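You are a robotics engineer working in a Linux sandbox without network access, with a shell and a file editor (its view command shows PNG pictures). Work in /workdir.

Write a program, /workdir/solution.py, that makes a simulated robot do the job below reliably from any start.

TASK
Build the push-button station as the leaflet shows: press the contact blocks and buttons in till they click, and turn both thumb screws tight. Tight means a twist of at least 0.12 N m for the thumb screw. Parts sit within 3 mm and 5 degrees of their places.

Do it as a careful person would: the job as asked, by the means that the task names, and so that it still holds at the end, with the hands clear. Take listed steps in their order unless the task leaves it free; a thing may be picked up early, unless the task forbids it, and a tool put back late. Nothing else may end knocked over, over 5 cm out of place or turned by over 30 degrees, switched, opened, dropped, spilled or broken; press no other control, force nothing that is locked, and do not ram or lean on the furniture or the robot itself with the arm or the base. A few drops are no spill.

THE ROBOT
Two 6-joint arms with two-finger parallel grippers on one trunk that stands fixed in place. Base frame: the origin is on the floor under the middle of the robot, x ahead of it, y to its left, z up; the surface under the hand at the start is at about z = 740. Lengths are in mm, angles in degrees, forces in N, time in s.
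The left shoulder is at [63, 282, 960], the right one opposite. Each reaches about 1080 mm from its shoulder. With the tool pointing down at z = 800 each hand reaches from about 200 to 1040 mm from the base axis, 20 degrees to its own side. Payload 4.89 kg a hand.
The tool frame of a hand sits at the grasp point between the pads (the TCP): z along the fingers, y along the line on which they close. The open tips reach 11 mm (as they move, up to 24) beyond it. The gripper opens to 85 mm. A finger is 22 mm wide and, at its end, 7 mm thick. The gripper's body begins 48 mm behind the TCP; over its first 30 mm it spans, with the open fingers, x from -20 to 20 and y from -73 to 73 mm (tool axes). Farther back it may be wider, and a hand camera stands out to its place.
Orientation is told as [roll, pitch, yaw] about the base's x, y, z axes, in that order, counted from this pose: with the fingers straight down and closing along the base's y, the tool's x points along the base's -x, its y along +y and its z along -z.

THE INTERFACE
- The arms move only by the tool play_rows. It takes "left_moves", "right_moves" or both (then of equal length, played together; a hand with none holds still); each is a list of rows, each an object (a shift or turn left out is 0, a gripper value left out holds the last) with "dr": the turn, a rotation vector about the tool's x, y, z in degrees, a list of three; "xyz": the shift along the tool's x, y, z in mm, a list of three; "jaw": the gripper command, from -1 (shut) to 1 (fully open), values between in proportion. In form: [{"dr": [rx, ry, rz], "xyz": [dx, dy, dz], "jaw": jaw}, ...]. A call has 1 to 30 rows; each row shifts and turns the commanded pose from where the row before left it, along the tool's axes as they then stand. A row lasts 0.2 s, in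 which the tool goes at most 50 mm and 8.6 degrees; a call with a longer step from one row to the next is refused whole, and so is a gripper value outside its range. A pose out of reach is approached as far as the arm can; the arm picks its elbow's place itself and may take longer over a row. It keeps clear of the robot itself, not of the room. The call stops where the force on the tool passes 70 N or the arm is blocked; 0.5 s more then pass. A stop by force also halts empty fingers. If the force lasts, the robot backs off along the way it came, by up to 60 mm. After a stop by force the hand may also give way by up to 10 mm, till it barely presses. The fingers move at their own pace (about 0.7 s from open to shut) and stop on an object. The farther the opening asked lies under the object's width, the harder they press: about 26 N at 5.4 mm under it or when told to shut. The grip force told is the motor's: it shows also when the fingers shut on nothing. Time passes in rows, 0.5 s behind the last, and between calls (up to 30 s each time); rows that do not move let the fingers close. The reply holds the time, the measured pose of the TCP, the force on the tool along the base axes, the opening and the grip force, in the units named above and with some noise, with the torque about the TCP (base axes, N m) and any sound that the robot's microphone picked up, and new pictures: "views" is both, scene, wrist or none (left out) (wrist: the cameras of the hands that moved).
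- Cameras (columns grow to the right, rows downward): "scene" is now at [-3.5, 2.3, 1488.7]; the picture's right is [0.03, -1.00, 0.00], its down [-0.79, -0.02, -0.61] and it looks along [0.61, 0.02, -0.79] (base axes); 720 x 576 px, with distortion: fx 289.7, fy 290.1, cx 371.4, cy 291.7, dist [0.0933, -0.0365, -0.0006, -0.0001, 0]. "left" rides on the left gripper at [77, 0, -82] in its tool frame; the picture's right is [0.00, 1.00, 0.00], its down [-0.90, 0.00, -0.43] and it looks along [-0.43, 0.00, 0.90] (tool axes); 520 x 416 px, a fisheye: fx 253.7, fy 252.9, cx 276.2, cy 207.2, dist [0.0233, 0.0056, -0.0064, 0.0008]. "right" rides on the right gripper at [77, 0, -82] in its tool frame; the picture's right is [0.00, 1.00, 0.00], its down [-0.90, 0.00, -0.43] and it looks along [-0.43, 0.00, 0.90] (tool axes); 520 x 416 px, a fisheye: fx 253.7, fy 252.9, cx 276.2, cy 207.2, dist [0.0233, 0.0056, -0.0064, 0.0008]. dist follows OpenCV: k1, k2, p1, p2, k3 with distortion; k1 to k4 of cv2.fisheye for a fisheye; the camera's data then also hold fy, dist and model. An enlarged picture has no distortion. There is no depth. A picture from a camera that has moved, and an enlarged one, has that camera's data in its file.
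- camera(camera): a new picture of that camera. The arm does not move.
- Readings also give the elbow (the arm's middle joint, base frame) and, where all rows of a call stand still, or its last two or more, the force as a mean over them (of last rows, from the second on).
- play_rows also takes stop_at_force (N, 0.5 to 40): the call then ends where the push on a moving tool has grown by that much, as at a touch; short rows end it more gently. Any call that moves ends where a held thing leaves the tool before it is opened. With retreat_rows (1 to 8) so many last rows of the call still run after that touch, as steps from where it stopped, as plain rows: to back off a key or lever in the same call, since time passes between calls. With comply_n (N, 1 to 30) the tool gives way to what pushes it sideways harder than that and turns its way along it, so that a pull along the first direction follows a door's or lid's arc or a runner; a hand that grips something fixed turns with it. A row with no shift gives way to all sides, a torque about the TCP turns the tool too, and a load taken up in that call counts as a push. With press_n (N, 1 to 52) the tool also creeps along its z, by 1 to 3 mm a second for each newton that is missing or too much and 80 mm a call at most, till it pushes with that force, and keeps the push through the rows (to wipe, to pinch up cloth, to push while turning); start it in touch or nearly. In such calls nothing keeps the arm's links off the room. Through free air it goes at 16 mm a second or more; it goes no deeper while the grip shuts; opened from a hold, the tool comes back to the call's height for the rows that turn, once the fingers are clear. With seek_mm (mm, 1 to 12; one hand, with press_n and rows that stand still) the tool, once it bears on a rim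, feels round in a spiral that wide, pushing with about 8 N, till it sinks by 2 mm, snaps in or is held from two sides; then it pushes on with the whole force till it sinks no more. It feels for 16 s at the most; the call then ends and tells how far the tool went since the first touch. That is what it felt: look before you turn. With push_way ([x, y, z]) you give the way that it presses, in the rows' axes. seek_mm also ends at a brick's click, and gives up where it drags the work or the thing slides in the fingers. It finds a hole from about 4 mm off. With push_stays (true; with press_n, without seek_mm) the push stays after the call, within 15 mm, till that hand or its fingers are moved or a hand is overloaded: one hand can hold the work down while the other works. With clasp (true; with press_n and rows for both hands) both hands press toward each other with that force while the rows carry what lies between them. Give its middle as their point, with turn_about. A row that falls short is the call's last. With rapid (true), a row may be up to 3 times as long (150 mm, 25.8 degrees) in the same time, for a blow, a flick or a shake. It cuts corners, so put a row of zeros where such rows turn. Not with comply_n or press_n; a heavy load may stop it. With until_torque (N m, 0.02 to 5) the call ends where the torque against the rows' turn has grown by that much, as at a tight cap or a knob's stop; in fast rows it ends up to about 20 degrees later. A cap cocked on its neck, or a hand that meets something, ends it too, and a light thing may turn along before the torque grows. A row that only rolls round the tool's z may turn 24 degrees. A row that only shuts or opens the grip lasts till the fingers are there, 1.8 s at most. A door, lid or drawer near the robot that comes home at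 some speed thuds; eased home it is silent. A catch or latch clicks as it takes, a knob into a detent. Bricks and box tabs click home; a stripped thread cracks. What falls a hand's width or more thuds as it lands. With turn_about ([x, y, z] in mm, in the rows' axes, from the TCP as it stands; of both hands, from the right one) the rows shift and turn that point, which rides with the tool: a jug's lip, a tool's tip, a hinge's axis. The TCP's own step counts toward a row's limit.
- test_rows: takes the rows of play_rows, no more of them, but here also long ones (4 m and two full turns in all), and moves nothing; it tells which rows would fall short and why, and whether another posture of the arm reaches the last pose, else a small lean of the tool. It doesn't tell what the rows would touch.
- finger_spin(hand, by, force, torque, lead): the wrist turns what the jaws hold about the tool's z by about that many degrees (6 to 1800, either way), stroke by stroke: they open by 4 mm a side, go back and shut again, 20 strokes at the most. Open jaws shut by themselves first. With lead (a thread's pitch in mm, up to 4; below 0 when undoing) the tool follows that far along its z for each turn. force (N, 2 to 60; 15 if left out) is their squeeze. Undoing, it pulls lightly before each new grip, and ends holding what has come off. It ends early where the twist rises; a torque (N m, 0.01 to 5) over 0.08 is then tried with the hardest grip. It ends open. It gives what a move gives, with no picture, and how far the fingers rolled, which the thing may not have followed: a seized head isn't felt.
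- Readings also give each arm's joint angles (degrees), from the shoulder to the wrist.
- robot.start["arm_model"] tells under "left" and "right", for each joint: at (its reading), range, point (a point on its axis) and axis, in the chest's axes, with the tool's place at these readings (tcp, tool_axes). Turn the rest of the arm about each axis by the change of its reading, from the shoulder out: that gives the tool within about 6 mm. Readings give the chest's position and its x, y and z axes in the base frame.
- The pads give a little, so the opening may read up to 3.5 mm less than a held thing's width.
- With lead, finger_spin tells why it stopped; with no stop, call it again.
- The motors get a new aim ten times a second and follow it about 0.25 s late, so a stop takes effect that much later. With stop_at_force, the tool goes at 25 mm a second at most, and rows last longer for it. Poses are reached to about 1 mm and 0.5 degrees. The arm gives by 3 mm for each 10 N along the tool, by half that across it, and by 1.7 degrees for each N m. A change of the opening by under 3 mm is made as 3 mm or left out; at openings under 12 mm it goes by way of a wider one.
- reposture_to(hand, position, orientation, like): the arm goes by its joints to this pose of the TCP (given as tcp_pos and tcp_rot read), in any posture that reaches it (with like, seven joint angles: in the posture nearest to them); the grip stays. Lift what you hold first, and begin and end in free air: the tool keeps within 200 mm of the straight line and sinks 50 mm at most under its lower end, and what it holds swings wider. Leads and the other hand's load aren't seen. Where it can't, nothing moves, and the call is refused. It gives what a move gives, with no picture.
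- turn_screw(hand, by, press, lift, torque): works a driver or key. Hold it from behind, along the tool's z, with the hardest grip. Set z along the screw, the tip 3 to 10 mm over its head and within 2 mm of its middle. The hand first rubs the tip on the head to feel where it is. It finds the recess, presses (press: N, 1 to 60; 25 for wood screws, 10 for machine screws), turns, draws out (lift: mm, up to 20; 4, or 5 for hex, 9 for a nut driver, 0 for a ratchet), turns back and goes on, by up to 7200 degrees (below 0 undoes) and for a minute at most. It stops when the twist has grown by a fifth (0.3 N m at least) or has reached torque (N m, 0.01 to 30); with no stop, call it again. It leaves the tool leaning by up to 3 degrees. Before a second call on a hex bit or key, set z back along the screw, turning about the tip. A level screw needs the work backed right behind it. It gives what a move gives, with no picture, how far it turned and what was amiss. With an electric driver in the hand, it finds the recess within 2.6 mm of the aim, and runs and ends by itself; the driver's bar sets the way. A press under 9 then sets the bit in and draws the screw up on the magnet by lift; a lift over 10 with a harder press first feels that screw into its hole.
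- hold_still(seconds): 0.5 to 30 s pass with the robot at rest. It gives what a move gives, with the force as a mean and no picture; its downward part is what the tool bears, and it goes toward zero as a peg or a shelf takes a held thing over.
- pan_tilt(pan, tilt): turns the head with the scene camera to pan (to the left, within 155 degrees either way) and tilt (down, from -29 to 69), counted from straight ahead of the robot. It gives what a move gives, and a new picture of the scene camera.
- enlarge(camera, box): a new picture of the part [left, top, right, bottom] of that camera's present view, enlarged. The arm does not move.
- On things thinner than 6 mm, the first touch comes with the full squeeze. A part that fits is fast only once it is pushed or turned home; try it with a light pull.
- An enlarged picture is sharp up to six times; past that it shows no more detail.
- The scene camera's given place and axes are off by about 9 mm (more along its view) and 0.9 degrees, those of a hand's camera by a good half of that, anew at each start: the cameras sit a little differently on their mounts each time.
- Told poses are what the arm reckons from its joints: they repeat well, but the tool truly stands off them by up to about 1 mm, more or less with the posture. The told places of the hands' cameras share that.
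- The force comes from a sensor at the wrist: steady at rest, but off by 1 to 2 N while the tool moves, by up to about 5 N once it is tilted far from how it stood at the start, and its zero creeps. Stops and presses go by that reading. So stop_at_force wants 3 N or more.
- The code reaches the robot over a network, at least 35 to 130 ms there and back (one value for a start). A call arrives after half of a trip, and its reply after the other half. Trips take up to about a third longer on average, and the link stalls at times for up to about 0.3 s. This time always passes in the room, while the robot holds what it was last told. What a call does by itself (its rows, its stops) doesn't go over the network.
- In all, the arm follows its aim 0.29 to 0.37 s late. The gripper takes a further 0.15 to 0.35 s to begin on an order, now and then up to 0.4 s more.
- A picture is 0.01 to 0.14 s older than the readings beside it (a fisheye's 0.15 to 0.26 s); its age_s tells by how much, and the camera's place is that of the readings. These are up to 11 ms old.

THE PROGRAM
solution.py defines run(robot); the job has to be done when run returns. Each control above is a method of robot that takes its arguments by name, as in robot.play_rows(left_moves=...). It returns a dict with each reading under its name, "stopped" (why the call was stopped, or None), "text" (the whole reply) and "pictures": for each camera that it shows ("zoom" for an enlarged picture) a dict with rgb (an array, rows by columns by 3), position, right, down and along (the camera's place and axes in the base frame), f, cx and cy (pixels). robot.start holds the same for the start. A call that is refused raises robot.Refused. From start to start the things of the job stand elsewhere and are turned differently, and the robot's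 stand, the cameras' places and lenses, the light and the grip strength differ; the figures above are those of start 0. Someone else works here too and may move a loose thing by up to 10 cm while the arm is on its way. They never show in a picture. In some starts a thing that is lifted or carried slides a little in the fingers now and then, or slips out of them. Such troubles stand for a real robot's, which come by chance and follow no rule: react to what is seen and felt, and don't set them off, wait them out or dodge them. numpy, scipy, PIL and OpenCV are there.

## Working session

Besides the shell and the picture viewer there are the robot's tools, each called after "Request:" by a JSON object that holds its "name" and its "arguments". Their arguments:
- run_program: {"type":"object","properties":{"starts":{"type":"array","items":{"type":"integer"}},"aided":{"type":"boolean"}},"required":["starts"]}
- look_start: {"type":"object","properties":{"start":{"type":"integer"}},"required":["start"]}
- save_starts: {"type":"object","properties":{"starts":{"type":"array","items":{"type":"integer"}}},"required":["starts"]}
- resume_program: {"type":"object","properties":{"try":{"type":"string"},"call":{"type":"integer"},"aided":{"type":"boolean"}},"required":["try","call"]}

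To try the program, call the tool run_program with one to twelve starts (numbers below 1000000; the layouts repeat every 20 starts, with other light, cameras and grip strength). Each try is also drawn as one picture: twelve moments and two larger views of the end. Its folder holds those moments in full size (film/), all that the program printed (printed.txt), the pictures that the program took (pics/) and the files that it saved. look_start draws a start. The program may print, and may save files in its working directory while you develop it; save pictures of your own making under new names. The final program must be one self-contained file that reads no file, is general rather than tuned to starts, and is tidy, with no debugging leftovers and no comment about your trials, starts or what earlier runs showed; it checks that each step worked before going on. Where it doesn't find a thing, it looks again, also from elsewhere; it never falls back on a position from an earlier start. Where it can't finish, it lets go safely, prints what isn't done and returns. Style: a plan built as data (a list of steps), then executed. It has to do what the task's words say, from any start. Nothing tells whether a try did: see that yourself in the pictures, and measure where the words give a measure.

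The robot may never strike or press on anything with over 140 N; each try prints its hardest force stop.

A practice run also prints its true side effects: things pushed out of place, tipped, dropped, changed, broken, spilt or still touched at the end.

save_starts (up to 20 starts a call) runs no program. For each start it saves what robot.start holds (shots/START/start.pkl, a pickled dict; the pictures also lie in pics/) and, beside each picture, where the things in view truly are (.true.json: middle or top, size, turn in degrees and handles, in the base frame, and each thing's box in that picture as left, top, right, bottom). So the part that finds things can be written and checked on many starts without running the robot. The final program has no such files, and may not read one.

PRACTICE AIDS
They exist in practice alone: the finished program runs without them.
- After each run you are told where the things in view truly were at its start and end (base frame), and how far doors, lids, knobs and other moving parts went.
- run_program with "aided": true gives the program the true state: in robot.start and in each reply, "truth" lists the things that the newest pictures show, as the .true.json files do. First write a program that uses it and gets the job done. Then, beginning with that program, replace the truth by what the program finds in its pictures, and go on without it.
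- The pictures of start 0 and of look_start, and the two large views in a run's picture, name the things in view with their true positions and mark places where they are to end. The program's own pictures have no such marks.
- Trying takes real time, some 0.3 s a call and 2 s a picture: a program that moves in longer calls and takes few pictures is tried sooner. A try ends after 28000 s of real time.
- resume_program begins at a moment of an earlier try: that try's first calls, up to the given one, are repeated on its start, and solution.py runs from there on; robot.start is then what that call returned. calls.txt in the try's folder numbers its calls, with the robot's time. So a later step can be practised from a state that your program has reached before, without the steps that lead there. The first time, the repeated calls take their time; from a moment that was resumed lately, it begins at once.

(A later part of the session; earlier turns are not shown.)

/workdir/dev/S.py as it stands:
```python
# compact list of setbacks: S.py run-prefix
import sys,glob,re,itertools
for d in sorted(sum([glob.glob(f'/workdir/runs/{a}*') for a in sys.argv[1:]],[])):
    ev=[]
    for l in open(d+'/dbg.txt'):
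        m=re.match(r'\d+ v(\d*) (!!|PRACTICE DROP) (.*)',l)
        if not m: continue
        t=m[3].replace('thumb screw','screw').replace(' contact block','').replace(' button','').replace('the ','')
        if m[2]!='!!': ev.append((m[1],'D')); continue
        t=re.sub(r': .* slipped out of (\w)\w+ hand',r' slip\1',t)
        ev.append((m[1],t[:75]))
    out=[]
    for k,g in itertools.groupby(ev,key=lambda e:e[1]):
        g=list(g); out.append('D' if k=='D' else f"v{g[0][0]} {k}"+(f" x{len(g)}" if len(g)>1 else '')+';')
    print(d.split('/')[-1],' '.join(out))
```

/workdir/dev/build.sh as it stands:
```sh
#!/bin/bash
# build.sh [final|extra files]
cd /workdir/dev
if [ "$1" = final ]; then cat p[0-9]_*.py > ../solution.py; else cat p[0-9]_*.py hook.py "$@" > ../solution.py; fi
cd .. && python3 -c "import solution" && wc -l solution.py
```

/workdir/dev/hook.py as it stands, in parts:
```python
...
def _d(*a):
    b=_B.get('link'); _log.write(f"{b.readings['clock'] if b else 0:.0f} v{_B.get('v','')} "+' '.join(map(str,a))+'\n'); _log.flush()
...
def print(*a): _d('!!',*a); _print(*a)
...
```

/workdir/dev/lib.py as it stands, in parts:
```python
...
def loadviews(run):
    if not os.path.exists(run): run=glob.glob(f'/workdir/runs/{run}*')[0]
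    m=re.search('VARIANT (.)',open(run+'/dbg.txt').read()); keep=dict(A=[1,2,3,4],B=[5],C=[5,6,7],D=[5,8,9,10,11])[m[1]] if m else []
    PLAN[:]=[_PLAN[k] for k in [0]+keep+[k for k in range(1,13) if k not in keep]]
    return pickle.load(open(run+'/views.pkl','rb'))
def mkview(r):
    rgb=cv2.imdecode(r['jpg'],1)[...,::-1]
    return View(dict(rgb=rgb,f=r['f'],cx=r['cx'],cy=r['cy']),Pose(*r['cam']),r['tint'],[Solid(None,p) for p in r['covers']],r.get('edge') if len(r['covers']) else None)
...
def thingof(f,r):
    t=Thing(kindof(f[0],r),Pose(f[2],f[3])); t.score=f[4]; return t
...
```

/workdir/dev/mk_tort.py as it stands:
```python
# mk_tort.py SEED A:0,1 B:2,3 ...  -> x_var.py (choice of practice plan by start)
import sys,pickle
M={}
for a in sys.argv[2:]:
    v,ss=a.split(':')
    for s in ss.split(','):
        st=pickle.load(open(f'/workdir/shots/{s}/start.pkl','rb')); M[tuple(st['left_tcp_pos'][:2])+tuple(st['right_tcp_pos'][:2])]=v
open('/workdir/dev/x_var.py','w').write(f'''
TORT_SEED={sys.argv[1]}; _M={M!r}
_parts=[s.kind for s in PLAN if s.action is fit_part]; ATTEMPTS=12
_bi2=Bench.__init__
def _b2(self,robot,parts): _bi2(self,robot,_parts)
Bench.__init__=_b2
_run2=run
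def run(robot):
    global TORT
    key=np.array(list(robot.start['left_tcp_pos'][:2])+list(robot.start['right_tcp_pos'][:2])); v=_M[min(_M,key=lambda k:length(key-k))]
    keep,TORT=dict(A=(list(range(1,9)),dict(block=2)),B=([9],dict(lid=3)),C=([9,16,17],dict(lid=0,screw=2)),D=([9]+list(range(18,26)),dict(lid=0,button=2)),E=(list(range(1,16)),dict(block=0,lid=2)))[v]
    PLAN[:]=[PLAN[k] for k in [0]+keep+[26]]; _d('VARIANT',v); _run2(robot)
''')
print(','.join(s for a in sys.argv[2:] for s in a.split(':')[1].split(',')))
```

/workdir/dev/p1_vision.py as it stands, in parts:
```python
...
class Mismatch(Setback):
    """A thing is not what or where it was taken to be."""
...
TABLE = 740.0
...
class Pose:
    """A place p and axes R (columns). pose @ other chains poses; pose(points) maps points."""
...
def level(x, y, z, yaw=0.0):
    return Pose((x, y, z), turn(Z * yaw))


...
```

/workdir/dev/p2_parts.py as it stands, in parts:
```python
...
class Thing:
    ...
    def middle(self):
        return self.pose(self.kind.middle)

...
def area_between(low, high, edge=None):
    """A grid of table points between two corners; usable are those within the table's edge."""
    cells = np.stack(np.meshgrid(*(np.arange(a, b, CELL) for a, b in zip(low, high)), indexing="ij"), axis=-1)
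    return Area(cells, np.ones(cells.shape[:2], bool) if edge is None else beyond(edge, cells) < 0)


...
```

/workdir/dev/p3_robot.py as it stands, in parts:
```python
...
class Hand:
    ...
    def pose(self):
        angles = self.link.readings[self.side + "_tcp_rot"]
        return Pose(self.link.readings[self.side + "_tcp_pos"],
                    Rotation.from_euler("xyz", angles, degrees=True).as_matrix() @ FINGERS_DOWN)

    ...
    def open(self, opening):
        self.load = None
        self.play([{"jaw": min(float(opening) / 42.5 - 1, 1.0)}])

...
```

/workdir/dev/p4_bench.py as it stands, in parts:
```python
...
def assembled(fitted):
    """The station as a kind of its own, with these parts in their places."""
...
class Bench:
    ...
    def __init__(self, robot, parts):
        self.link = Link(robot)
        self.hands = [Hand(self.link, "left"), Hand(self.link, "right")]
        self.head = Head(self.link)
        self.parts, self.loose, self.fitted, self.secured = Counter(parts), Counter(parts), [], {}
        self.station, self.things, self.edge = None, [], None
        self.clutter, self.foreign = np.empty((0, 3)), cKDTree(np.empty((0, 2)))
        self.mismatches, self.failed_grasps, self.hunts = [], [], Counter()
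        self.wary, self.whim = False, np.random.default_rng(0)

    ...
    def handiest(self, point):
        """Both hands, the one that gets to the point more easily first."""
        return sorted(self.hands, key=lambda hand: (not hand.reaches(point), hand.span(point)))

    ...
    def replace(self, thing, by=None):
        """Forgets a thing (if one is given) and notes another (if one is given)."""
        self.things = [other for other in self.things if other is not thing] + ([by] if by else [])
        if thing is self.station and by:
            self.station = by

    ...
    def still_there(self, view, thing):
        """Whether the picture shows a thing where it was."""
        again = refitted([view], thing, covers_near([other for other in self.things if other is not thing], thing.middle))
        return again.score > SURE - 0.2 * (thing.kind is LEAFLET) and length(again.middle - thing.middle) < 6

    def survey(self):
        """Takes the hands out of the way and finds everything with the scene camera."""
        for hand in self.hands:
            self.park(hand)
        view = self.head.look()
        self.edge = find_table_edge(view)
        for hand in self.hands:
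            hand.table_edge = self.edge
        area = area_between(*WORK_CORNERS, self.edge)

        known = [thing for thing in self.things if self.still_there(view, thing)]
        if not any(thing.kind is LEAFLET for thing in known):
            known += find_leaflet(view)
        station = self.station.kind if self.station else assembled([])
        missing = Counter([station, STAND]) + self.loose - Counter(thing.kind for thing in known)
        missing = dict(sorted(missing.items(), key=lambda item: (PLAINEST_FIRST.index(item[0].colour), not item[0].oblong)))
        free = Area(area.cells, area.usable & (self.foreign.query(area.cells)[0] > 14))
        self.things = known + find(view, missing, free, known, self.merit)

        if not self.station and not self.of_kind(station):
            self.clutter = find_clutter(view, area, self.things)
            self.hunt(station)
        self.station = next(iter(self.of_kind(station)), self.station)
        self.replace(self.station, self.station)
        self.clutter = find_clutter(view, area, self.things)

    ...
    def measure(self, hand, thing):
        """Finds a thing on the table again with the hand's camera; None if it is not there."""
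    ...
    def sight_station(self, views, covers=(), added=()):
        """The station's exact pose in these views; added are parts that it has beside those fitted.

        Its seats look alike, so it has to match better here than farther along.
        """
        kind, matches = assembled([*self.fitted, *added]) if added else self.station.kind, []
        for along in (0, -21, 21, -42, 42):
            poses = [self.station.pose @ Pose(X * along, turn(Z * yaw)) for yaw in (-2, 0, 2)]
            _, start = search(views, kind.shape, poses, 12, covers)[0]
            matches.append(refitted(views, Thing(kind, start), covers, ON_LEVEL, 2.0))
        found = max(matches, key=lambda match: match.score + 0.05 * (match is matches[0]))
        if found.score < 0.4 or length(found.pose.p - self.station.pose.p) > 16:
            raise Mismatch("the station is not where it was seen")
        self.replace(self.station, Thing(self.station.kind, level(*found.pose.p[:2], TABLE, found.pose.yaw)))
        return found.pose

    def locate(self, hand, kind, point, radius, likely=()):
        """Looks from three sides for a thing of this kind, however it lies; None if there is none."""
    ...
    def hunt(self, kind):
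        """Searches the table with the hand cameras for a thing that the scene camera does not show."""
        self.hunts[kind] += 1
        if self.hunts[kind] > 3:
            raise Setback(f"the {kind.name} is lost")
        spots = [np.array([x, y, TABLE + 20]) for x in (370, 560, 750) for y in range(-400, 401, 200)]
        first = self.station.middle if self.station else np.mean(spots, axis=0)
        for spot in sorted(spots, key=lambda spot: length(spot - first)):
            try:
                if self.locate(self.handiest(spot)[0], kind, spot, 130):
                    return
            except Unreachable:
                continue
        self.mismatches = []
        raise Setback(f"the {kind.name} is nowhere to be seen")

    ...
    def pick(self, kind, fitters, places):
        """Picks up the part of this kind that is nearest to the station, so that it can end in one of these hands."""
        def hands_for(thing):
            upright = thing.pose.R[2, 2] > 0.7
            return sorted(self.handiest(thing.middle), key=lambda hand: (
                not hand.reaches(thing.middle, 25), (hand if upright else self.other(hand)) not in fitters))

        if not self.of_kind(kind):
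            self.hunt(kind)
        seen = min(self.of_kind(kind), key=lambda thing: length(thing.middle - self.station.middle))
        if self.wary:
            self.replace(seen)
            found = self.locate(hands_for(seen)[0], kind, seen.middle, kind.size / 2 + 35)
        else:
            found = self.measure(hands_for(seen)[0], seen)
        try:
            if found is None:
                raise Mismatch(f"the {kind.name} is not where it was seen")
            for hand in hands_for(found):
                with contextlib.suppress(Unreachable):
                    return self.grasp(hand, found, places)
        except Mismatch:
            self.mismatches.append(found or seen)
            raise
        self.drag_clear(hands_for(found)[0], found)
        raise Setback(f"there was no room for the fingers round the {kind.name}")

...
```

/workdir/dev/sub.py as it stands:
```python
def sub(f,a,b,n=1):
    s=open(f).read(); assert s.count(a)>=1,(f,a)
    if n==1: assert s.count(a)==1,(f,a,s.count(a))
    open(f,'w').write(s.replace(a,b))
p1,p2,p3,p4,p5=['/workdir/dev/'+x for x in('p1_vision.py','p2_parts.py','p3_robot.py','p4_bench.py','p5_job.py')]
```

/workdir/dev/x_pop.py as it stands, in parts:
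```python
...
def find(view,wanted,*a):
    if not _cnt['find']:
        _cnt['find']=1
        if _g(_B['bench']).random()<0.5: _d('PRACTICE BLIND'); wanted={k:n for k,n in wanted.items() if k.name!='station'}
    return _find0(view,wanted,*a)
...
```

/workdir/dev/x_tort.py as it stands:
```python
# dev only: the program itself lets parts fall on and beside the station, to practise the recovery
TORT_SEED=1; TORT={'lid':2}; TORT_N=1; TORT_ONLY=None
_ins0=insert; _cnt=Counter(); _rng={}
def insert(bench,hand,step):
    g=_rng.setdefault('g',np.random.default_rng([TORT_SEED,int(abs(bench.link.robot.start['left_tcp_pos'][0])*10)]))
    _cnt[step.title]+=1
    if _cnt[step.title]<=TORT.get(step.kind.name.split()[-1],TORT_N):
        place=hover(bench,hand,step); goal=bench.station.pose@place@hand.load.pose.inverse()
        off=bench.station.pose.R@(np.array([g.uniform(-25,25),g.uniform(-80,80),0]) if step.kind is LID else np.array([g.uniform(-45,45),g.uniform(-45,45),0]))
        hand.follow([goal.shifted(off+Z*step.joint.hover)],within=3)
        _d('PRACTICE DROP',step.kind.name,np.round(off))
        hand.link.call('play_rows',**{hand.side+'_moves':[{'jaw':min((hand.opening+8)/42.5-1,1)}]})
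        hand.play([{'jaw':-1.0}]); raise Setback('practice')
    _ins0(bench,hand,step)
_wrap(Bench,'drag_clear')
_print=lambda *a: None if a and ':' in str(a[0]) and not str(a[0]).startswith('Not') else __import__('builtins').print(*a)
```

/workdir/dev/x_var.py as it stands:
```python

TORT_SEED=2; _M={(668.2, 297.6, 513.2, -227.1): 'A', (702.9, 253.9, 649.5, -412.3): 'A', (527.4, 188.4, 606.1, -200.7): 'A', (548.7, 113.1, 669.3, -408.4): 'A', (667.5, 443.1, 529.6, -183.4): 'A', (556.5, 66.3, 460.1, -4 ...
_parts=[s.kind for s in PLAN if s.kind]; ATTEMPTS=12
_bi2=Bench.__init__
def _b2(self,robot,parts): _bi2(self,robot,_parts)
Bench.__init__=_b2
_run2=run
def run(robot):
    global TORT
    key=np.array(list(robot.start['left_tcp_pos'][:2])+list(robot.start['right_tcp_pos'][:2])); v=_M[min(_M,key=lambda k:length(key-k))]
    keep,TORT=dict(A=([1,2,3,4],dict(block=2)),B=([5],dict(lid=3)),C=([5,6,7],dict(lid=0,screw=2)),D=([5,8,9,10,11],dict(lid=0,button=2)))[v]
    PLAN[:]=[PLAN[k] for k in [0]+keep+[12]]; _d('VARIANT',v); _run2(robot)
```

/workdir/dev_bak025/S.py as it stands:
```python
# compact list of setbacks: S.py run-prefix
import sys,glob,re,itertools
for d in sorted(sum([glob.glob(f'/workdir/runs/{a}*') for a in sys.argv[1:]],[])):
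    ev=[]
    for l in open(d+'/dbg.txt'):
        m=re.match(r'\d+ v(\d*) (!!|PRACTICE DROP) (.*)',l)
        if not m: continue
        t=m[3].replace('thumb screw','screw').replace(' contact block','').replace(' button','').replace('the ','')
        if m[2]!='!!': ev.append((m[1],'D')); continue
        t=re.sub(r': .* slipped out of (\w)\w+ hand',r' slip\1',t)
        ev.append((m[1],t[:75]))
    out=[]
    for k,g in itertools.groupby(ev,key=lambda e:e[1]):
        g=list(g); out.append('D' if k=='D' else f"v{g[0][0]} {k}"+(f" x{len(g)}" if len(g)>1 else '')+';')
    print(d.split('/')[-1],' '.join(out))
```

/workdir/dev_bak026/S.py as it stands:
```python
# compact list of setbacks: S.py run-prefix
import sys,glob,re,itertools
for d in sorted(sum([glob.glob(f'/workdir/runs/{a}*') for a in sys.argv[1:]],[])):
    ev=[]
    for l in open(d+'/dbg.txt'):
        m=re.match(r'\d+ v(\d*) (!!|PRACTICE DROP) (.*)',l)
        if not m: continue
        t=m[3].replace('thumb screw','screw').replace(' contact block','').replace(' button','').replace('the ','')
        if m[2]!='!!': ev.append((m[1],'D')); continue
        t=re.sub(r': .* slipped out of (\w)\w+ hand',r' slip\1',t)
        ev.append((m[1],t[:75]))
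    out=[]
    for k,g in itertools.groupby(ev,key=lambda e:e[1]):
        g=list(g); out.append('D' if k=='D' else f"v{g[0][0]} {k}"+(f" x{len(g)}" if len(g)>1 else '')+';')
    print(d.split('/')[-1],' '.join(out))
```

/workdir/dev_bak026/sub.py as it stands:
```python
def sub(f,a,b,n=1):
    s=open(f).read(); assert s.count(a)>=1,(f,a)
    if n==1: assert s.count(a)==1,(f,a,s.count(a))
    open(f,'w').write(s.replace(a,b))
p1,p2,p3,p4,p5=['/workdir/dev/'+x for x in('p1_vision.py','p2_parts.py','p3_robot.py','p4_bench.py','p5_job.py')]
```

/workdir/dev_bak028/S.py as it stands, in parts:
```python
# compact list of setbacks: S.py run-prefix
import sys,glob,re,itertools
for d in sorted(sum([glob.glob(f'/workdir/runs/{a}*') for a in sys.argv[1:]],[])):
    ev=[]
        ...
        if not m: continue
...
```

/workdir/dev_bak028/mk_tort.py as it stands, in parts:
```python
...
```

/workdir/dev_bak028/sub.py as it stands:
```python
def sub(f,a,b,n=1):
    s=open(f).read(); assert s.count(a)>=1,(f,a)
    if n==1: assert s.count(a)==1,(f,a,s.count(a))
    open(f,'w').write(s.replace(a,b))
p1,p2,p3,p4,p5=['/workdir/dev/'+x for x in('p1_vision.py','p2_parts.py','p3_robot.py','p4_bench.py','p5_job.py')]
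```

```bash
cd /workdir; grep -h "locate.*block.*48.50.*true" runs/033_start*/dbg.txt | sed -E 's/.*block t([0-9]+) .* s([0-9.]+)>.* tilt ([0-9]+).*/\1 true \3/' | sort | uniq -c; grep -l BLIND runs/033_start*/dbg.txt; for f in $(grep -l BLIND runs/033_start*/dbg.txt); do awk '/calibrate/{exit} /locate|hunt|survey|!!/' $f | cut -c1-170; done; grep -h "carry_out  finding" runs/033_*/dbg.txt | cut -c1-80
```

```text
     37 0 true 0
      1 1 true 0
      3 180 true 180
      1 3 true 0
      1 4 true 0
     11 90 true 90
runs/033_start6/dbg.txt
runs/033_start7/dbg.txt
39 v3 locate  left station [560.0, 0.0, 760.0] 130 -> None  (30.6s)
83 v6 locate  left station [370.0, 0.0, 760.0] 130 -> None  (20.5s)
119 v9 locate  left station [750.0, 0.0, 760.0] 130 -> None  (15.8s)
153 v12 locate  right station [560.0, -200.0, 760.0] 130 -> <station t0 [698.4, -272.4, 751.0] y175.0 s0.52> true station base err[-1.1, 4.9, -0.3] tilt 0 (34.3s)
153 v12 hunt  station -> None  (101.2s)
153 v12 survey  -> None 14 new, min score 0.52 odd  clutter 490  (117.6s)
41 v3 locate  left station [560.0, 0.0, 760.0] 130 -> None  (27.5s)
82 v6 locate  left station [370.0, 0.0, 760.0] 130 -> None  (31.9s)
136 v10 locate  right station [560.0, -200.0, 760.0] 130 -> None  (16.4s)
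170 v13 locate  left station [560.0, 200.0, 760.0] 130 -> None  (35.4s)
218 v16 locate  right station [370.0, -200.0, 760.0] 130 -> None  (35.9s)
267 v19 locate  left station [370.0, 200.0, 760.0] 130 -> None  (32.7s)
321 v22 locate  right station [750.0, -200.0, 760.0] 130 -> None  (21.0s)
366 v25 locate  left station [750.0, 200.0, 760.0] 130 -> None  (22.1s)
408 v28 locate  right station [560.0, -400.0, 760.0] 130 -> None  (28.0s)
454 v31 locate  left station [560.0, 400.0, 760.0] 130 -> None  (30.7s)
502 v34 locate  right station [370.0, -400.0, 760.0] 130 -> None  (39.5s)
553 v37 locate  left station [370.0, 400.0, 760.0] 130 -> None  (30.7s)
602 v40 locate  right station [750.0, -400.0, 760.0] 130 -> None  (16.5s)
638 v43 locate  left station [750.0, 400.0, 760.0] 130 -> None  (22.9s)
638 v43 !! finding the parts: the station is nowhere to be seen
667 v44 survey  -> None 14 new, min score 0.68 odd  clutter 2480  (14.4s)
74 v8 carry_out  finding the parts -> True  (35.8s)
76 v8 carry_out  finding the parts -> True  (34.9s)
76 v8 carry_out  finding the parts -> True  (35.5s)
74 v8 carry_out  finding the parts -> True  (36.8s)
72 v8 carry_out  finding the parts -> True  (32.7s)
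232 v20 carry_out  finding the parts -> True  (130.9s)
729 v52 carry_out  finding the parts -> True  (440.3s)
73 v8 carry_out  finding the parts -> True  (33.7s)
```

```bash
cd /workdir; cat > /tmp/e5.py <<'E'
exec(open('/workdir/dev/sub.py').read())
sub(p4,'''        self.station, self.things, self.edge = None, [], None
''','''        self.station, self.mislaid, self.things, self.edge = None, None, [], None
''')
sub(p4,'''            raise Mismatch("the station is not where it was seen")
''','''            self.mislaid = self.station
            raise Mismatch("the station is not where it was seen")
''')
sub(p4,'''        known = [thing for thing in self.things if self.still_there(view, thing)]
''','''        known = [thing for thing in self.things if thing is not self.mislaid and self.still_there(view, thing)]
''')
sub(p4,'''        if self.wary:
            self.replace(seen)
''','''        if self.wary or seen.pose.R[2] @ kind.rests[0].R[2] < 0.99:
            self.replace(seen)
''')
sub(p4,'''            try:
                if self.locate(self.handiest(spot)[0], kind, spot, 130):
                    return
            except Unreachable:
                continue
''','''            hand, guess = self.handiest(spot)[0], Thing(kind, level(*spot[:2], TABLE))
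            with contextlib.suppress(Unreachable):
                if self.locate(hand, kind, spot, 130) if self.station else self.measure(hand, guess):
                    return
''')
E
python3 /tmp/e5.py; cat > dev/t12.py <<'E'
exec(open('/workdir/dev/lib.py').read())
def merit(t): return t.score*min(t.seen/45,1)
V=loadviews('033_start7'); k=assembled([])
for n,p in ((1,(560,0)),(4,(370,0)),(11,(560,200)),(17,(370,200)),(18,(370,200)),(29,(560,400)),(35,(370,400)),(8,(560,-200))):
    r=V[n]; p=np.array(p); known=[thingof(f,r) for f in r['things']]
    f=find(mkview(r),{k:1},area_between(p-160,p+160,r['edge']),known,merit)
    print(n,p,[(t.middle.round(),round(t.pose.yaw),round(t.score,2)) for t in f])
E
python3 dev/t12.py
```

```text
1 [560   0] []
4 [370   0] []
11 [560 200] []
17 [370 200] [(array([423., 254., 751.]), -106, 0.42)]
18 [370 200] [(array([447., 299., 751.]), -106, 0.44)]
29 [560 400] []
35 [370 400] []
8 [ 560 -200] []
```

```bash
cd /workdir; cat > /tmp/e6.py <<'E'
exec(open('/workdir/dev/sub.py').read())
sub(p4,'''            hand, guess = self.handiest(spot)[0], Thing(kind, level(*spot[:2], TABLE))
            with contextlib.suppress(Unreachable):
                if self.locate(hand, kind, spot, 130) if self.station else self.measure(hand, guess):
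                    return
''','''            with contextlib.suppress(Unreachable):
                if self.locate(self.handiest(spot)[0], kind, spot, 130):
                    return
''')
E
python3 /tmp/e6.py
cat > dev/x_shift.py <<'E'
# dev only: the station's place is misremembered once (variant E)
_ins1=insert
def insert(bench,hand,step):
    if step.title=='second green contact block' and not _cnt['shift'] and TORT.get('block')==0:
        _cnt['shift']=1; _d('PRACTICE SHIFT'); bench.replace(bench.station,Thing(bench.station.kind,bench.station.pose@Pose(X*-42)))
    _ins1(bench,hand,step)
E
sed -i "s/A=(list(range(1,9)),dict(block=2))/A=(list(range(1,9)),dict(block=1))/; s/dict(lid=0,button=2)/dict(lid=0,button=1)/" dev/mk_tort.py
python3 dev/mk_tort.py 11 A:3,10,15,17 E:7,9,5,16 C:8,11 D:2,13; dev/build.sh x_tort.py x_var.py x_shift.py
```

```text
3,10,15,17,7,9,5,16,8,11,2,13
1954 solution.py
```

Request:
{"name": "run_program", "arguments": {"starts": [3,10,15,17,7,9,5,16,8,11,2,13], "aided": true}}

```text
start 3: the program ran to its end; ended at 978 s after 423 calls; force stops 0; side effects: none; picture: runs/034_start3/film.png
truly, at the start (base frame, mm): station base middle [601.0, -58.0, 762.0], turned -174.0 degrees; station lid middle [642.0, -261.0, 753.0], turned 164.0 degrees; contact block middle [482.0, 332.0, 747.0], turned -107.0 degrees; push button middle [417.0, -201.0, 756.0], turned -40.0 degrees; contact block middle [661.0, 173.0, 747.0], turned 52.0 degrees; push button middle [418.0, -106.0, 756.0], turned 174.0 degrees; contact block middle [482.0, 116.0, 747.0], turned -173.0 degrees; push button middle [431.0, -52.0, 756.0], turned 83.0 degrees; contact block middle [735.0, 93.0, 747.0], turned -104.0 degrees; mushroom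 button middle [395.0, -394.0, 762.0], turned 27.0 degrees; thumb screw middle [644.0, 95.0, 759.0], turned 119.0 degrees; thumb screw middle [668.0, 51.0, 759.0], turned 119.0 degrees; screw stand middle [656.0, 73.0, 750.0], turned -61.0 degrees; leaflet middle [910.0, -26.0, 873.0], turned -88.0 degrees; shipping label middle [663.0, -630.0, 815.0], turned -90.0 degrees; stick box middle [440.0, -575.0, 754.0], turned -90.0 degrees
truly, at the end (base frame, mm): station base middle [600.0, -61.0, 762.0], turned -174.0 degrees; station lid middle [642.0, -261.0, 753.0], turned 164.0 degrees; contact block middle [571.0, -64.0, 758.0], turned 5.0 degrees; push button middle [417.0, -201.0, 756.0], turned -40.0 degrees; contact block middle [612.0, -59.0, 758.0], turned 6.0 degrees; push button middle [418.0, -106.0, 756.0], turned 174.0 degrees; contact block middle [654.0, -55.0, 758.0], turned 6.0 degrees; push button middle [431.0, -52.0, 756.0], turned 83.0 degrees; contact block middle [529.0, -68.0, 758.0], turned -174.0 degrees; mushroom button middle [395.0, -394.0, 762.0], turned 27.0 degrees; thumb screw middle [644.0, 95.0, 759.0], turned 119.0 degrees; thumb screw middle [668.0, 51.0, 759.0], turned 119.0 degrees
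The station is built.

start 10: the program ran to its end; ended at 2695 s after 1210 calls; force stops 0; side effects: pb block stop on the floor; picture: runs/034_start10/film.png
truly, at the start (base frame, mm): station base middle [351.0, -14.0, 762.0], turned -87.0 degrees; station lid middle [599.0, 8.0, 753.0], turned 74.0 degrees; contact block middle [438.0, 270.0, 747.0], turned -151.0 degrees; push button middle [495.0, -241.0, 756.0], turned -7.0 degrees; contact block middle [746.0, 320.0, 747.0], turned -75.0 degrees; push button middle [467.0, -118.0, 756.0], turned -108.0 degrees; contact block middle [420.0, 169.0, 747.0], turned 133.0 degrees; push button middle [619.0, -223.0, 756.0], turned -125.0 degrees; contact block middle [571.0, 376.0, 747.0], turned 74.0 degrees; mushroom button middle [449.0, 3.0, 762.0], turned -30.0 degrees; thumb screw middle [533.0, 257.0, 759.0], turned 113.0 degrees; thumb screw middle [553.0, 211.0, 759.0], turned 113.0 degrees; screw stand middle [543.0, 234.0, 750.0], turned -67.0 degrees; leaflet middle [813.0, 57.0, 873.0], turned -85.0 degrees; shipping label middle [613.0, -580.0, 815.0], turned -90.0 degrees; label feeder middle [651.0, -580.0, 777.0], turned -90.0 degrees
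truly, at the end (base frame, mm): station base middle [391.0, 0.0, 762.0], turned -101.0 degrees; station lid middle [599.0, 8.0, 753.0], turned 74.0 degrees; contact block middle [401.0, 54.0, 758.0], turned 78.0 degrees; push button middle [495.0, -241.0, 756.0], turned -7.0 degrees; contact block middle [385.0, -28.0, 758.0], turned 79.0 degrees; push button middle [467.0, -118.0, 756.0], turned -108.0 degrees; contact block middle [393.0, 13.0, 758.0], turned -101.0 degrees; push button middle [619.0, -223.0, 756.0], turned -125.0 degrees; contact block middle [243.0, -108.0, 7.0], turned 144.0 degrees; mushroom button middle [449.0, 3.0, 762.0], turned -30.0 degrees; thumb screw middle [533.0, 257.0, 759.0], turned 113.0 degrees; thumb screw middle [553.0, 211.0, 759.0], turned 113.0 degrees
Not done: red contact block, check of the first green contact block, check of the second green contact block, check of the third green contact block, check of the red contact block

start 15: the program ran to its end; ended at 2497 s after 1025 calls; force stops 0; side effects: pb block step is still touched; picture: runs/034_start15/film.png
truly, at the start (base frame, mm): station base middle [308.0, -69.0, 762.0], turned -82.0 degrees; station lid middle [549.0, -13.0, 753.0], turned -79.0 degrees; contact block middle [405.0, 164.0, 747.0], turned 127.0 degrees; push button middle [356.0, -317.0, 756.0], turned 176.0 degrees; contact block middle [608.0, 257.0, 747.0], turned 165.0 degrees; push button middle [407.0, -91.0, 756.0], turned -118.0 degrees; contact block middle [328.0, 101.0, 747.0], turned 121.0 degrees; push button middle [489.0, -382.0, 756.0], turned -15.0 degrees; contact block middle [254.0, 178.0, 747.0], turned -3.0 degrees; mushroom button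 middle [354.0, -247.0, 762.0], turned 141.0 degrees; thumb screw middle [436.0, 299.0, 759.0], turned 76.0 degrees; thumb screw middle [425.0, 251.0, 759.0], turned 76.0 degrees; shipping label middle [513.0, -580.0, 815.0], turned -90.0 degrees; label feeder middle [551.0, -580.0, 777.0], turned -90.0 degrees; wrist camera middle [403.0, -570.0, 758.0], turned -86.0 degrees; leaflet middle [771.0, -21.0, 873.0], turned -89.0 degrees
truly, at the end (base frame, mm): station base middle [308.0, -69.0, 762.0], turned -83.0 degrees; station lid middle [550.0, -13.0, 753.0], turned -79.0 degrees; contact block middle [306.0, -56.0, 758.0], turned 97.0 degrees; push button middle [356.0, -317.0, 756.0], turned 176.0 degrees; contact block middle [180.0, -72.0, 756.0], turned 90.0 degrees; push button middle [407.0, -91.0, 756.0], turned -118.0 degrees; contact block middle [301.0, -15.0, 758.0], turned 97.0 degrees; push button middle [489.0, -382.0, 756.0], turned -15.0 degrees; contact block middle [254.0, 178.0, 747.0], turned -3.0 degrees; mushroom button middle [354.0, -247.0, 762.0], turned 141.0 degrees; thumb screw middle [436.0, 299.0, 759.0], turned 76.0 degrees; thumb screw middle [425.0, 251.0, 759.0], turned 76.0 degrees
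Not done: third green contact block, red contact block, check of the first green contact block, check of the second green contact block, check of the third green contact block, check of the red contact block

start 17: the program ran to its end; ended at 1082 s after 477 calls; force stops 0; side effects: none; picture: runs/034_start17/film.png
truly, at the start (base frame, mm): station base middle [512.0, 38.0, 762.0], turned -93.0 degrees; station lid middle [635.0, -9.0, 753.0], turned -107.0 degrees; contact block middle [417.0, -46.0, 747.0], turned 147.0 degrees; push button middle [459.0, -335.0, 756.0], turned -44.0 degrees; contact block middle [446.0, 295.0, 747.0], turned -127.0 degrees; push button middle [481.0, -222.0, 756.0], turned -51.0 degrees; contact block middle [380.0, 368.0, 747.0], turned -3.0 degrees; push button middle [422.0, -259.0, 756.0], turned -160.0 degrees; contact block middle [565.0, 402.0, 747.0], turned -49.0 degrees; mushroom button middle [337.0, 81.0, 762.0], turned -160.0 degrees; thumb screw middle [619.0, 284.0, 759.0], turned 88.0 degrees; thumb screw middle [618.0, 234.0, 759.0], turned 88.0 degrees; screw stand middle [618.0, 259.0, 750.0], turned -92.0 degrees; leaflet middle [863.0, 81.0, 873.0], turned -88.0 degrees; shipping label middle [613.0, -530.0, 815.0], turned -90.0 degrees
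truly, at the end (base frame, mm): station base middle [510.0, 39.0, 762.0], turned -93.0 degrees; station lid middle [635.0, -9.0, 753.0], turned -107.0 degrees; contact block middle [512.0, 94.0, 758.0], turned 87.0 degrees; push button middle [459.0, -335.0, 756.0], turned -44.0 degrees; contact block middle [510.0, 52.0, 758.0], turned 87.0 degrees; push button middle [481.0, -222.0, 756.0], turned -51.0 degrees; contact block middle [508.0, 10.0, 758.0], turned 87.0 degrees; push button middle [422.0, -259.0, 756.0], turned -160.0 degrees; contact block middle [506.0, -32.0, 758.0], turned 88.0 degrees; mushroom button middle [337.0, 81.0, 762.0], turned -160.0 degrees; thumb screw middle [619.0, 284.0, 759.0], turned 88.0 degrees; thumb screw middle [618.0, 234.0, 759.0], turned 88.0 degrees
The station is built.

start 7: the program ran to its end; ended at 1193 s after 498 calls; force stops 0; side effects: pb head back on the floor; picture: runs/034_start7/film.png
truly, at the start (base frame, mm): station base middle [430.0, 265.0, 762.0], turned -107.0 degrees; station lid middle [621.0, 68.0, 753.0], turned -85.0 degrees; contact block middle [703.0, 316.0, 747.0], turned 73.0 degrees; push button middle [534.0, -379.0, 756.0], turned 22.0 degrees; contact block middle [619.0, 285.0, 747.0], turned 82.0 degrees; push button middle [419.0, -51.0, 756.0], turned -8.0 degrees; contact block middle [296.0, 44.0, 747.0], turned 131.0 degrees; push button middle [303.0, 177.0, 756.0], turned 52.0 degrees; contact block middle [318.0, 237.0, 747.0], turned 94.0 degrees; mushroom button middle [456.0, -132.0, 762.0], turned -128.0 degrees; thumb screw middle [555.0, 338.0, 759.0], turned 86.0 degrees; thumb screw middle [552.0, 288.0, 759.0], turned 86.0 degrees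; screw stand middle [554.0, 313.0, 750.0], turned -94.0 degrees; leaflet middle [800.0, -1.0, 873.0], turned -90.0 degrees; shipping label middle [563.0, -530.0, 815.0], turned -90.0 degrees; label feeder middle [601.0, -530.0, 777.0], turned -90.0 degrees
truly, at the end (base frame, mm): station base middle [427.0, 259.0, 762.0], turned -107.0 degrees; station lid middle [425.0, 251.0, 775.0], turned -107.0 degrees; contact block middle [419.0, 231.0, 758.0], turned 73.0 degrees; push button middle [534.0, -379.0, 756.0], turned 22.0 degrees; contact block middle [443.0, 311.0, 758.0], turned 73.0 degrees; push button middle [419.0, -51.0, 756.0], turned -8.0 degrees; contact block middle [431.0, 271.0, 758.0], turned 73.0 degrees; push button middle [56.0, 1108.0, 15.0], turned -92.0 degrees; contact block middle [407.0, 191.0, 758.0], turned 73.0 degrees; mushroom button middle [456.0, -132.0, 762.0], turned -128.0 degrees; thumb screw middle [563.0, 335.0, 759.0], turned 94.0 degrees; thumb screw middle [565.0, 287.0, 759.0], turned 93.0 degrees
The station is built.

start 9: the program ran to its end; ended at 884 s after 367 calls; force stops 0; side effects: none; picture: runs/034_start9/film.png
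truly, at the start (base frame, mm): station base middle [437.0, -8.0, 762.0], turned -80.0 degrees; station lid middle [629.0, 99.0, 753.0], turned 78.0 degrees; contact block middle [533.0, 185.0, 747.0], turned -56.0 degrees; push button middle [525.0, -16.0, 756.0], turned 131.0 degrees; contact block middle [541.0, 54.0, 747.0], turned 95.0 degrees; push button middle [621.0, -98.0, 756.0], turned -50.0 degrees; contact block middle [468.0, 296.0, 747.0], turned -161.0 degrees; push button middle [365.0, -302.0, 756.0], turned -111.0 degrees; contact block middle [391.0, 269.0, 747.0], turned 90.0 degrees; mushroom button middle [433.0, -209.0, 762.0], turned 147.0 degrees; thumb screw middle [525.0, 317.0, 759.0], turned 93.0 degrees; thumb screw middle [527.0, 267.0, 759.0], turned 93.0 degrees; leaflet middle [840.0, 171.0, 873.0], turned -98.0 degrees; shipping label middle [613.0, -480.0, 815.0], turned -90.0 degrees; screw stand middle [526.0, 292.0, 750.0], turned -87.0 degrees; label feeder middle [651.0, -480.0, 777.0], turned -90.0 degrees
truly, at the end (base frame, mm): station base middle [431.0, -8.0, 762.0], turned -79.0 degrees; station lid middle [432.0, -16.0, 775.0], turned -79.0 degrees; contact block middle [428.0, 4.0, 758.0], turned 101.0 degrees; push button middle [525.0, -16.0, 756.0], turned 131.0 degrees; contact block middle [420.0, 45.0, 758.0], turned 101.0 degrees; push button middle [557.0, -41.0, 756.0], turned -50.0 degrees; contact block middle [436.0, -37.0, 758.0], turned 100.0 degrees; push button middle [365.0, -302.0, 756.0], turned -111.0 degrees; contact block middle [444.0, -78.0, 758.0], turned 100.0 degrees; mushroom button middle [433.0, -209.0, 762.0], turned 147.0 degrees; thumb screw middle [525.0, 317.0, 759.0],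 turned 93.0 degrees; thumb screw middle [527.0, 267.0, 759.0], turned 93.0 degrees
The station is built.

start 5: the program ran to its end; ended at 762 s after 353 calls; force stops 0; side effects: none; picture: runs/034_start5/film.png
truly, at the start (base frame, mm): station base middle [458.0, 19.0, 762.0], turned -88.0 degrees; station lid middle [584.0, 50.0, 753.0], turned -112.0 degrees; contact block middle [371.0, 144.0, 747.0], turned -65.0 degrees; push button middle [490.0, -276.0, 756.0], turned 74.0 degrees; contact block middle [623.0, 258.0, 747.0], turned 31.0 degrees; push button middle [384.0, -432.0, 756.0], turned 136.0 degrees; contact block middle [355.0, 74.0, 747.0], turned 83.0 degrees; push button middle [380.0, 8.0, 756.0], turned -43.0 degrees; contact block middle [343.0, 316.0, 747.0], turned 63.0 degrees; mushroom button middle [406.0, -142.0, 762.0], turned -1.0 degrees; thumb screw middle [510.0, 305.0, 759.0], turned 114.0 degrees; thumb screw middle [531.0, 260.0, 759.0], turned 114.0 degrees; leaflet middle [787.0, 100.0, 873.0], turned -91.0 degrees; shipping label middle [563.0, -580.0, 815.0], turned -90.0 degrees; label feeder middle [601.0, -580.0, 777.0], turned -90.0 degrees; screw stand middle [521.0, 283.0, 750.0], turned -66.0 degrees
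truly, at the end (base frame, mm): station base middle [459.0, 18.0, 762.0], turned -88.0 degrees; station lid middle [584.0, 50.0, 753.0], turned -112.0 degrees; contact block middle [643.0, -84.0, 756.0], turned -60.0 degrees; push button middle [490.0, -276.0, 756.0], turned 74.0 degrees; contact block middle [623.0, 258.0, 747.0], turned 31.0 degrees; push button middle [384.0, -432.0, 756.0], turned 136.0 degrees; contact block middle [457.0, 72.0, 758.0], turned 92.0 degrees; push button middle [380.0, 8.0, 756.0], turned -43.0 degrees; contact block middle [343.0, 316.0, 747.0], turned 63.0 degrees; mushroom button middle [406.0, -142.0, 762.0], turned -1.0 degrees; thumb screw middle [510.0, 305.0, 759.0], turned 114.0 degrees; thumb screw middle [531.0, 260.0, 759.0], turned 114.0 degrees
Not done: second green contact block, third green contact block, red contact block, check of the first green contact block, check of the second green contact block, check of the third green contact block, check of the red contact block, lid, check under the lid, check of the first green contact block, check of the second green contact block, check of the third green contact block, check of the red contact block, check of the lid

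start 16: the program ran to its end; ended at 1620 s after 637 calls; force stops 0; side effects: none; picture: runs/034_start16/film.png
truly, at the start (base frame, mm): station base middle [514.0, 26.0, 762.0], turned -88.0 degrees; station lid middle [656.0, -8.0, 753.0], turned -98.0 degrees; contact block middle [675.0, 251.0, 747.0], turned -117.0 degrees; push button middle [511.0, -367.0, 756.0], turned 117.0 degrees; contact block middle [607.0, 197.0, 747.0], turned -174.0 degrees; push button middle [604.0, -260.0, 756.0], turned 123.0 degrees; contact block middle [401.0, 235.0, 747.0], turned -60.0 degrees; push button middle [430.0, 55.0, 756.0], turned 43.0 degrees; contact block middle [375.0, 110.0, 747.0], turned -91.0 degrees; mushroom button middle [391.0, -135.0, 762.0], turned -77.0 degrees; thumb screw middle [516.0, 255.0, 759.0], turned 98.0 degrees; thumb screw middle [522.0, 205.0, 759.0], turned 98.0 degrees; screw stand middle [519.0, 230.0, 750.0], turned -82.0 degrees; shipping label middle [613.0, -530.0, 815.0], turned -90.0 degrees; label feeder middle [651.0, -530.0, 777.0], turned -90.0 degrees; wrist camera middle [503.0, -520.0, 758.0], turned -86.0 degrees
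truly, at the end (base frame, mm): station base middle [509.0, 55.0, 762.0], turned -92.0 degrees; station lid middle [509.0, 47.0, 775.0], turned -92.0 degrees; contact block middle [509.0, 26.0, 758.0], turned 89.0 degrees; push button middle [511.0, -367.0, 756.0], turned 117.0 degrees; contact block middle [511.0, 110.0, 758.0], turned 88.0 degrees; push button middle [591.0, -334.0, 756.0], turned 108.0 degrees; contact block middle [510.0, 68.0, 758.0], turned 89.0 degrees; push button middle [430.0, 55.0, 756.0], turned 43.0 degrees; contact block middle [507.0, -16.0, 758.0], turned 89.0 degrees; mushroom button middle [391.0, -135.0, 762.0], turned -77.0 degrees; thumb screw middle [516.0, 258.0, 759.0], turned 96.0 degrees; thumb screw middle [522.0, 208.0, 759.0], turned 96.0 degrees
The station is built.

start 8: the program ran to its end; ended at 1068 s after 416 calls; force stops 0; side effects: none; picture: runs/034_start8/film.png
truly, at the start (base frame, mm): station base middle [447.0, 61.0, 762.0], turned 85.0 degrees; station lid middle [565.0, -8.0, 753.0], turned 91.0 degrees; contact block middle [648.0, 169.0, 747.0], turned -44.0 degrees; push button middle [373.0, -248.0, 756.0], turned -46.0 degrees; contact block middle [498.0, 366.0, 747.0], turned -75.0 degrees; push button middle [534.0, -382.0, 756.0], turned -82.0 degrees; contact block middle [326.0, 192.0, 747.0], turned 0.0 degrees; push button middle [328.0, -65.0, 756.0], turned -38.0 degrees; contact block middle [597.0, 241.0, 747.0], turned -134.0 degrees; mushroom button middle [574.0, -290.0, 762.0], turned -68.0 degrees; thumb screw middle [525.0, 294.0, 759.0], turned 71.0 degrees; thumb screw middle [509.0, 246.0, 759.0], turned 71.0 degrees; shipping label middle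 [563.0, -580.0, 815.0], turned -90.0 degrees; label feeder middle [601.0, -580.0, 777.0], turned -90.0 degrees; leaflet middle [803.0, 49.0, 873.0], turned -89.0 degrees; screw stand middle [517.0, 270.0, 750.0], turned -109.0 degrees
truly, at the end (base frame, mm): station base middle [447.0, 60.0, 762.0], turned 85.0 degrees; station lid middle [448.0, 69.0, 775.0], turned 85.0 degrees; contact block middle [648.0, 169.0, 747.0], turned -44.0 degrees; push button middle [373.0, -248.0, 756.0], turned -46.0 degrees; contact block middle [498.0, 366.0, 747.0], turned -75.0 degrees; push button middle [534.0, -382.0, 756.0], turned -82.0 degrees; contact block middle [326.0, 192.0, 747.0], turned 0.0 degrees; push button middle [328.0, -65.0, 756.0], turned -38.0 degrees; contact block middle [597.0, 241.0, 747.0], turned -134.0 degrees; mushroom button middle [574.0, -290.0, 762.0], turned -68.0 degrees; thumb screw middle [457.0, 171.0, 787.0], turned 97.0 degrees; thumb screw middle [439.0, -33.0, 787.0], turned 91.0 degrees
The station is built.

start 11: the program ran to its end; ended at 2088 s after 930 calls; force stops 0; side effects: none; picture: runs/034_start11/film.png
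truly, at the start (base frame, mm): station base middle [448.0, 86.0, 762.0], turned -85.0 degrees; station lid middle [656.0, -83.0, 753.0], turned -72.0 degrees; contact block middle [506.0, 265.0, 747.0], turned -168.0 degrees; push button middle [543.0, -70.0, 756.0], turned 147.0 degrees; contact block middle [602.0, 91.0, 747.0], turned -86.0 degrees; push button middle [392.0, -132.0, 756.0], turned -43.0 degrees; contact block middle [450.0, 335.0, 747.0], turned -97.0 degrees; push button middle [394.0, -372.0, 756.0], turned 120.0 degrees; contact block middle [648.0, 245.0, 747.0], turned -94.0 degrees; mushroom button middle [409.0, -264.0, 762.0], turned -121.0 degrees; thumb screw middle [638.0, 350.0, 759.0], turned 114.0 degrees; thumb screw middle [659.0, 304.0, 759.0], turned 114.0 degrees; screw stand middle [648.0, 327.0, 750.0], turned -66.0 degrees; shipping label middle [663.0, -530.0, 815.0], turned -90.0 degrees; stick box middle [440.0, -475.0, 754.0], turned -90.0 degrees; wrist camera middle [553.0, -520.0, 758.0], turned -86.0 degrees
truly, at the end (base frame, mm): station base middle [448.0, 86.0, 762.0], turned -85.0 degrees; station lid middle [448.0, 78.0, 775.0], turned -85.0 degrees; contact block middle [506.0, 265.0, 747.0], turned -168.0 degrees; push button middle [543.0, -70.0, 756.0], turned 147.0 degrees; contact block middle [602.0, 91.0, 747.0], turned -86.0 degrees; push button middle [392.0, -132.0, 756.0], turned -43.0 degrees; contact block middle [450.0, 335.0, 747.0], turned -97.0 degrees; push button middle [394.0, -372.0, 756.0], turned 120.0 degrees; contact block middle [648.0, 245.0, 747.0], turned -94.0 degrees; mushroom button middle [409.0, -264.0, 762.0], turned -121.0 degrees; thumb screw middle [440.0, 179.0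, 787.0], turned 16.0 degrees; thumb screw middle [446.0, 162.0, 761.0], turned -72.0 degrees
Not done: second thumb screw

start 2: the program ran to its end; ended at 738 s after 364 calls; force stops 0; side effects: none; picture: runs/034_start2/film.png
truly, at the start (base frame, mm): station base middle [525.0, 35.0, 762.0], turned -91.0 degrees; station lid middle [400.0, -60.0, 753.0], turned 115.0 degrees; contact block middle [646.0, 74.0, 747.0], turned -105.0 degrees; push button middle [612.0, -20.0, 756.0], turned 147.0 degrees; contact block middle [540.0, 389.0, 747.0], turned -59.0 degrees; push button middle [491.0, -336.0, 756.0], turned 139.0 degrees; contact block middle [622.0, 150.0, 747.0], turned -65.0 degrees; push button middle [523.0, -258.0, 756.0], turned 81.0 degrees; contact block middle [528.0, 246.0, 747.0], turned -27.0 degrees; mushroom button middle [344.0, -311.0, 762.0], turned -146.0 degrees; thumb screw middle [655.0, 334.0, 759.0], turned 58.0 degrees; thumb screw middle [629.0, 291.0, 759.0], turned 58.0 degrees; screw stand middle [642.0, 313.0, 750.0], turned -122.0 degrees; shipping label middle [613.0, -530.0, 815.0], turned -90.0 degrees; leaflet middle [843.0, -2.0, 873.0], turned -84.0 degrees; label feeder middle [651.0, -530.0, 777.0], turned -90.0 degrees
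truly, at the end (base frame, mm): station base middle [525.0, 34.0, 762.0], turned -91.0 degrees; station lid middle [525.0, 25.0, 775.0], turned -91.0 degrees; contact block middle [646.0, 74.0, 747.0], turned -105.0 degrees; push button middle [525.0, 88.0, 791.0], turned 171.0 degrees; contact block middle [540.0, 389.0, 747.0], turned -59.0 degrees; push button middle [525.0, 46.0, 791.0], turned 143.0 degrees; contact block middle [622.0, 150.0, 747.0], turned -65.0 degrees; push button middle [524.0, 4.0, 791.0], turned -127.0 degrees; contact block middle [528.0, 246.0, 747.0], turned -27.0 degrees; mushroom button middle [524.0, -38.0, 796.0], turned -73.0 degrees; thumb screw middle [655.0, 334.0, 759.0], turned 58.0 degrees; thumb screw middle [629.0, 291.0, 759.0], turned 58.0 degrees
The station is built.

start 13: the program ran to its end; ended at 702 s after 346 calls; force stops 0; side effects: none; picture: runs/034_start13/film.png
truly, at the start (base frame, mm): station base middle [599.0, 39.0, 762.0], turned 77.0 degrees; station lid middle [721.0, 131.0, 753.0], turned -83.0 degrees; contact block middle [736.0, 341.0, 747.0], turned 127.0 degrees; push button middle [732.0, -69.0, 756.0], turned 166.0 degrees; contact block middle [394.0, 422.0, 747.0], turned -9.0 degrees; push button middle [485.0, -152.0, 756.0], turned -7.0 degrees; contact block middle [537.0, 223.0, 747.0], turned 173.0 degrees; push button middle [653.0, -172.0, 756.0], turned 2.0 degrees; contact block middle [529.0, 338.0, 747.0], turned -9.0 degrees; mushroom button middle [520.0, -301.0, 762.0], turned -125.0 degrees; thumb screw middle [631.0, 350.0, 759.0], turned 84.0 degrees; thumb screw middle [626.0, 301.0, 759.0], turned 84.0 degrees; screw stand middle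 [629.0, 325.0, 750.0], turned -96.0 degrees; shipping label middle [663.0, -480.0, 815.0], turned -90.0 degrees; wrist camera middle [553.0, -470.0, 758.0], turned -86.0 degrees; stick box middle [440.0, -425.0, 754.0], turned -90.0 degrees
truly, at the end (base frame, mm): station base middle [598.0, 38.0, 762.0], turned 76.0 degrees; station lid middle [600.0, 46.0, 775.0], turned 76.0 degrees; contact block middle [736.0, 341.0, 747.0], turned 127.0 degrees; push button middle [586.0, -15.0, 791.0], turned -47.0 degrees; contact block middle [394.0, 422.0, 747.0], turned -9.0 degrees; push button middle [596.0, 25.0, 791.0], turned 12.0 degrees; contact block middle [537.0, 223.0, 747.0], turned 173.0 degrees; push button middle [605.0, 66.0, 791.0], turned 16.0 degrees; contact block middle [529.0, 338.0, 747.0], turned -9.0 degrees; mushroom button middle [615.0, 107.0, 796.0], turned -64.0 degrees; thumb screw middle [631.0, 350.0, 759.0], turned 84.0 degrees; thumb screw middle [626.0, 301.0, 759.0], turned 84.0 degrees
The station is built.
```

```bash
cd /workdir; python3 dev/S.py 034 | cut -c1-900; grep -c "'pop" runs/034_*/dbg.txt | tr '\n' ' '
```

```text
034_start10 D v12 first green slipr; v20 first green slipl; v29 first green slipr; v35 first green: left hand was held up: stopped in row 1 (right hand): held thi; D v49 second green slipl; D v68 third green slipr; D v87 red slipr; v139 red: red block is nowhere to be seen x3; v250 red: red block is lost x8; v299 Not done: red, check of first green, check of second green, check of third ;
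034_start11 D v16 first screw slipl; D v27 first screw slipl; v90 second screw: screw is nowhere to be seen x2; v194 second screw: screw is not where it was seen; v201 second screw: screw is lost x9; v257 Not done: second screw;
034_start13 D v16 green slipr; D v28 blue slipr; v41 white slipr; D v53 mushroom slipr; v60 mushroom: mushroom is not where it was seen; v69 The station is built.;
034_start15 D v12 first green slipr; v21 first green: there was no room for fingers round green block x2; D v49 second green slipr; D v63 third green slipr; v109 third green: green block is nowhere to be seen x2; v162 third green: green block is not where it was seen; v208 third green: green block is nowhere to be seen; v215 third green: green block is lost x7; v257 Not done: third green, red, check of first green, check of second green, ch;
034_start16 v18 second green: station is not where it was seen; D v40 lid slipr; v49 lid: there was no room for fingers round lid; D v57 lid slipl; v81 lid: lid could not be got into right hold; v99 lid: fingers met 0 mm instead of lid x2; v122 The station is built.;
034_start17 D v12 first green slipl; D v26 second green slipr; D v50 third green slipr; D v68 red slipr; v83 The station is built.;
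034_start2 D v16 green slipr; D v28 blue slipr; D v40 white slipr; D v58 mushroom slipr; v68 The station is built.;
034_start3 D v12 first green slipr; D v31 second green slipr; D v44 third green slipr; D v58 red slipr; v73 The station is built.;
034_start5 v18 second green: station is not where it was seen; v27 second green: green block did not go in x6; v37 second green slipr; v49 second green: green block is not where it was seen x4; v70 Not done: second green, third green, red, check of first green, check of se;
034_start7 v16 second green slipl; v26 second green: station is not where it was seen; D v48 lid slipl; D v66 lid slipl; v73 lid: there was no room for fingers round lid x2; v92 The station is built.;
034_start8 D v16 first screw slipl; D v24 first screw slipr; v33 first screw: screw did not go in; D v39 second screw slipl; D v47 second screw slipl; v57 second screw: screw did not go in x3; v73 The station is built.;
034_start9 v18 second green: station is not where it was seen; D v40 lid slipl; D v49 lid slipl; v58 lid: there was no room for fingers round lid; v68 The station is built.;
runs/034_start10/dbg.txt:0 runs/034_start11/dbg.txt:0 runs/034_start13/dbg.txt:0 runs/034_start15/dbg.txt:0 runs/034_start16/dbg.txt:0 runs/034_start17/dbg.txt:0 runs/034_start2/dbg.txt:0 runs/034_start3/dbg.txt:0 runs/034_start5/dbg.txt:0 runs/034_start7/dbg.txt:0 runs/034_start8/dbg.txt:0 runs/034_start9/dbg.txt:0 
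```

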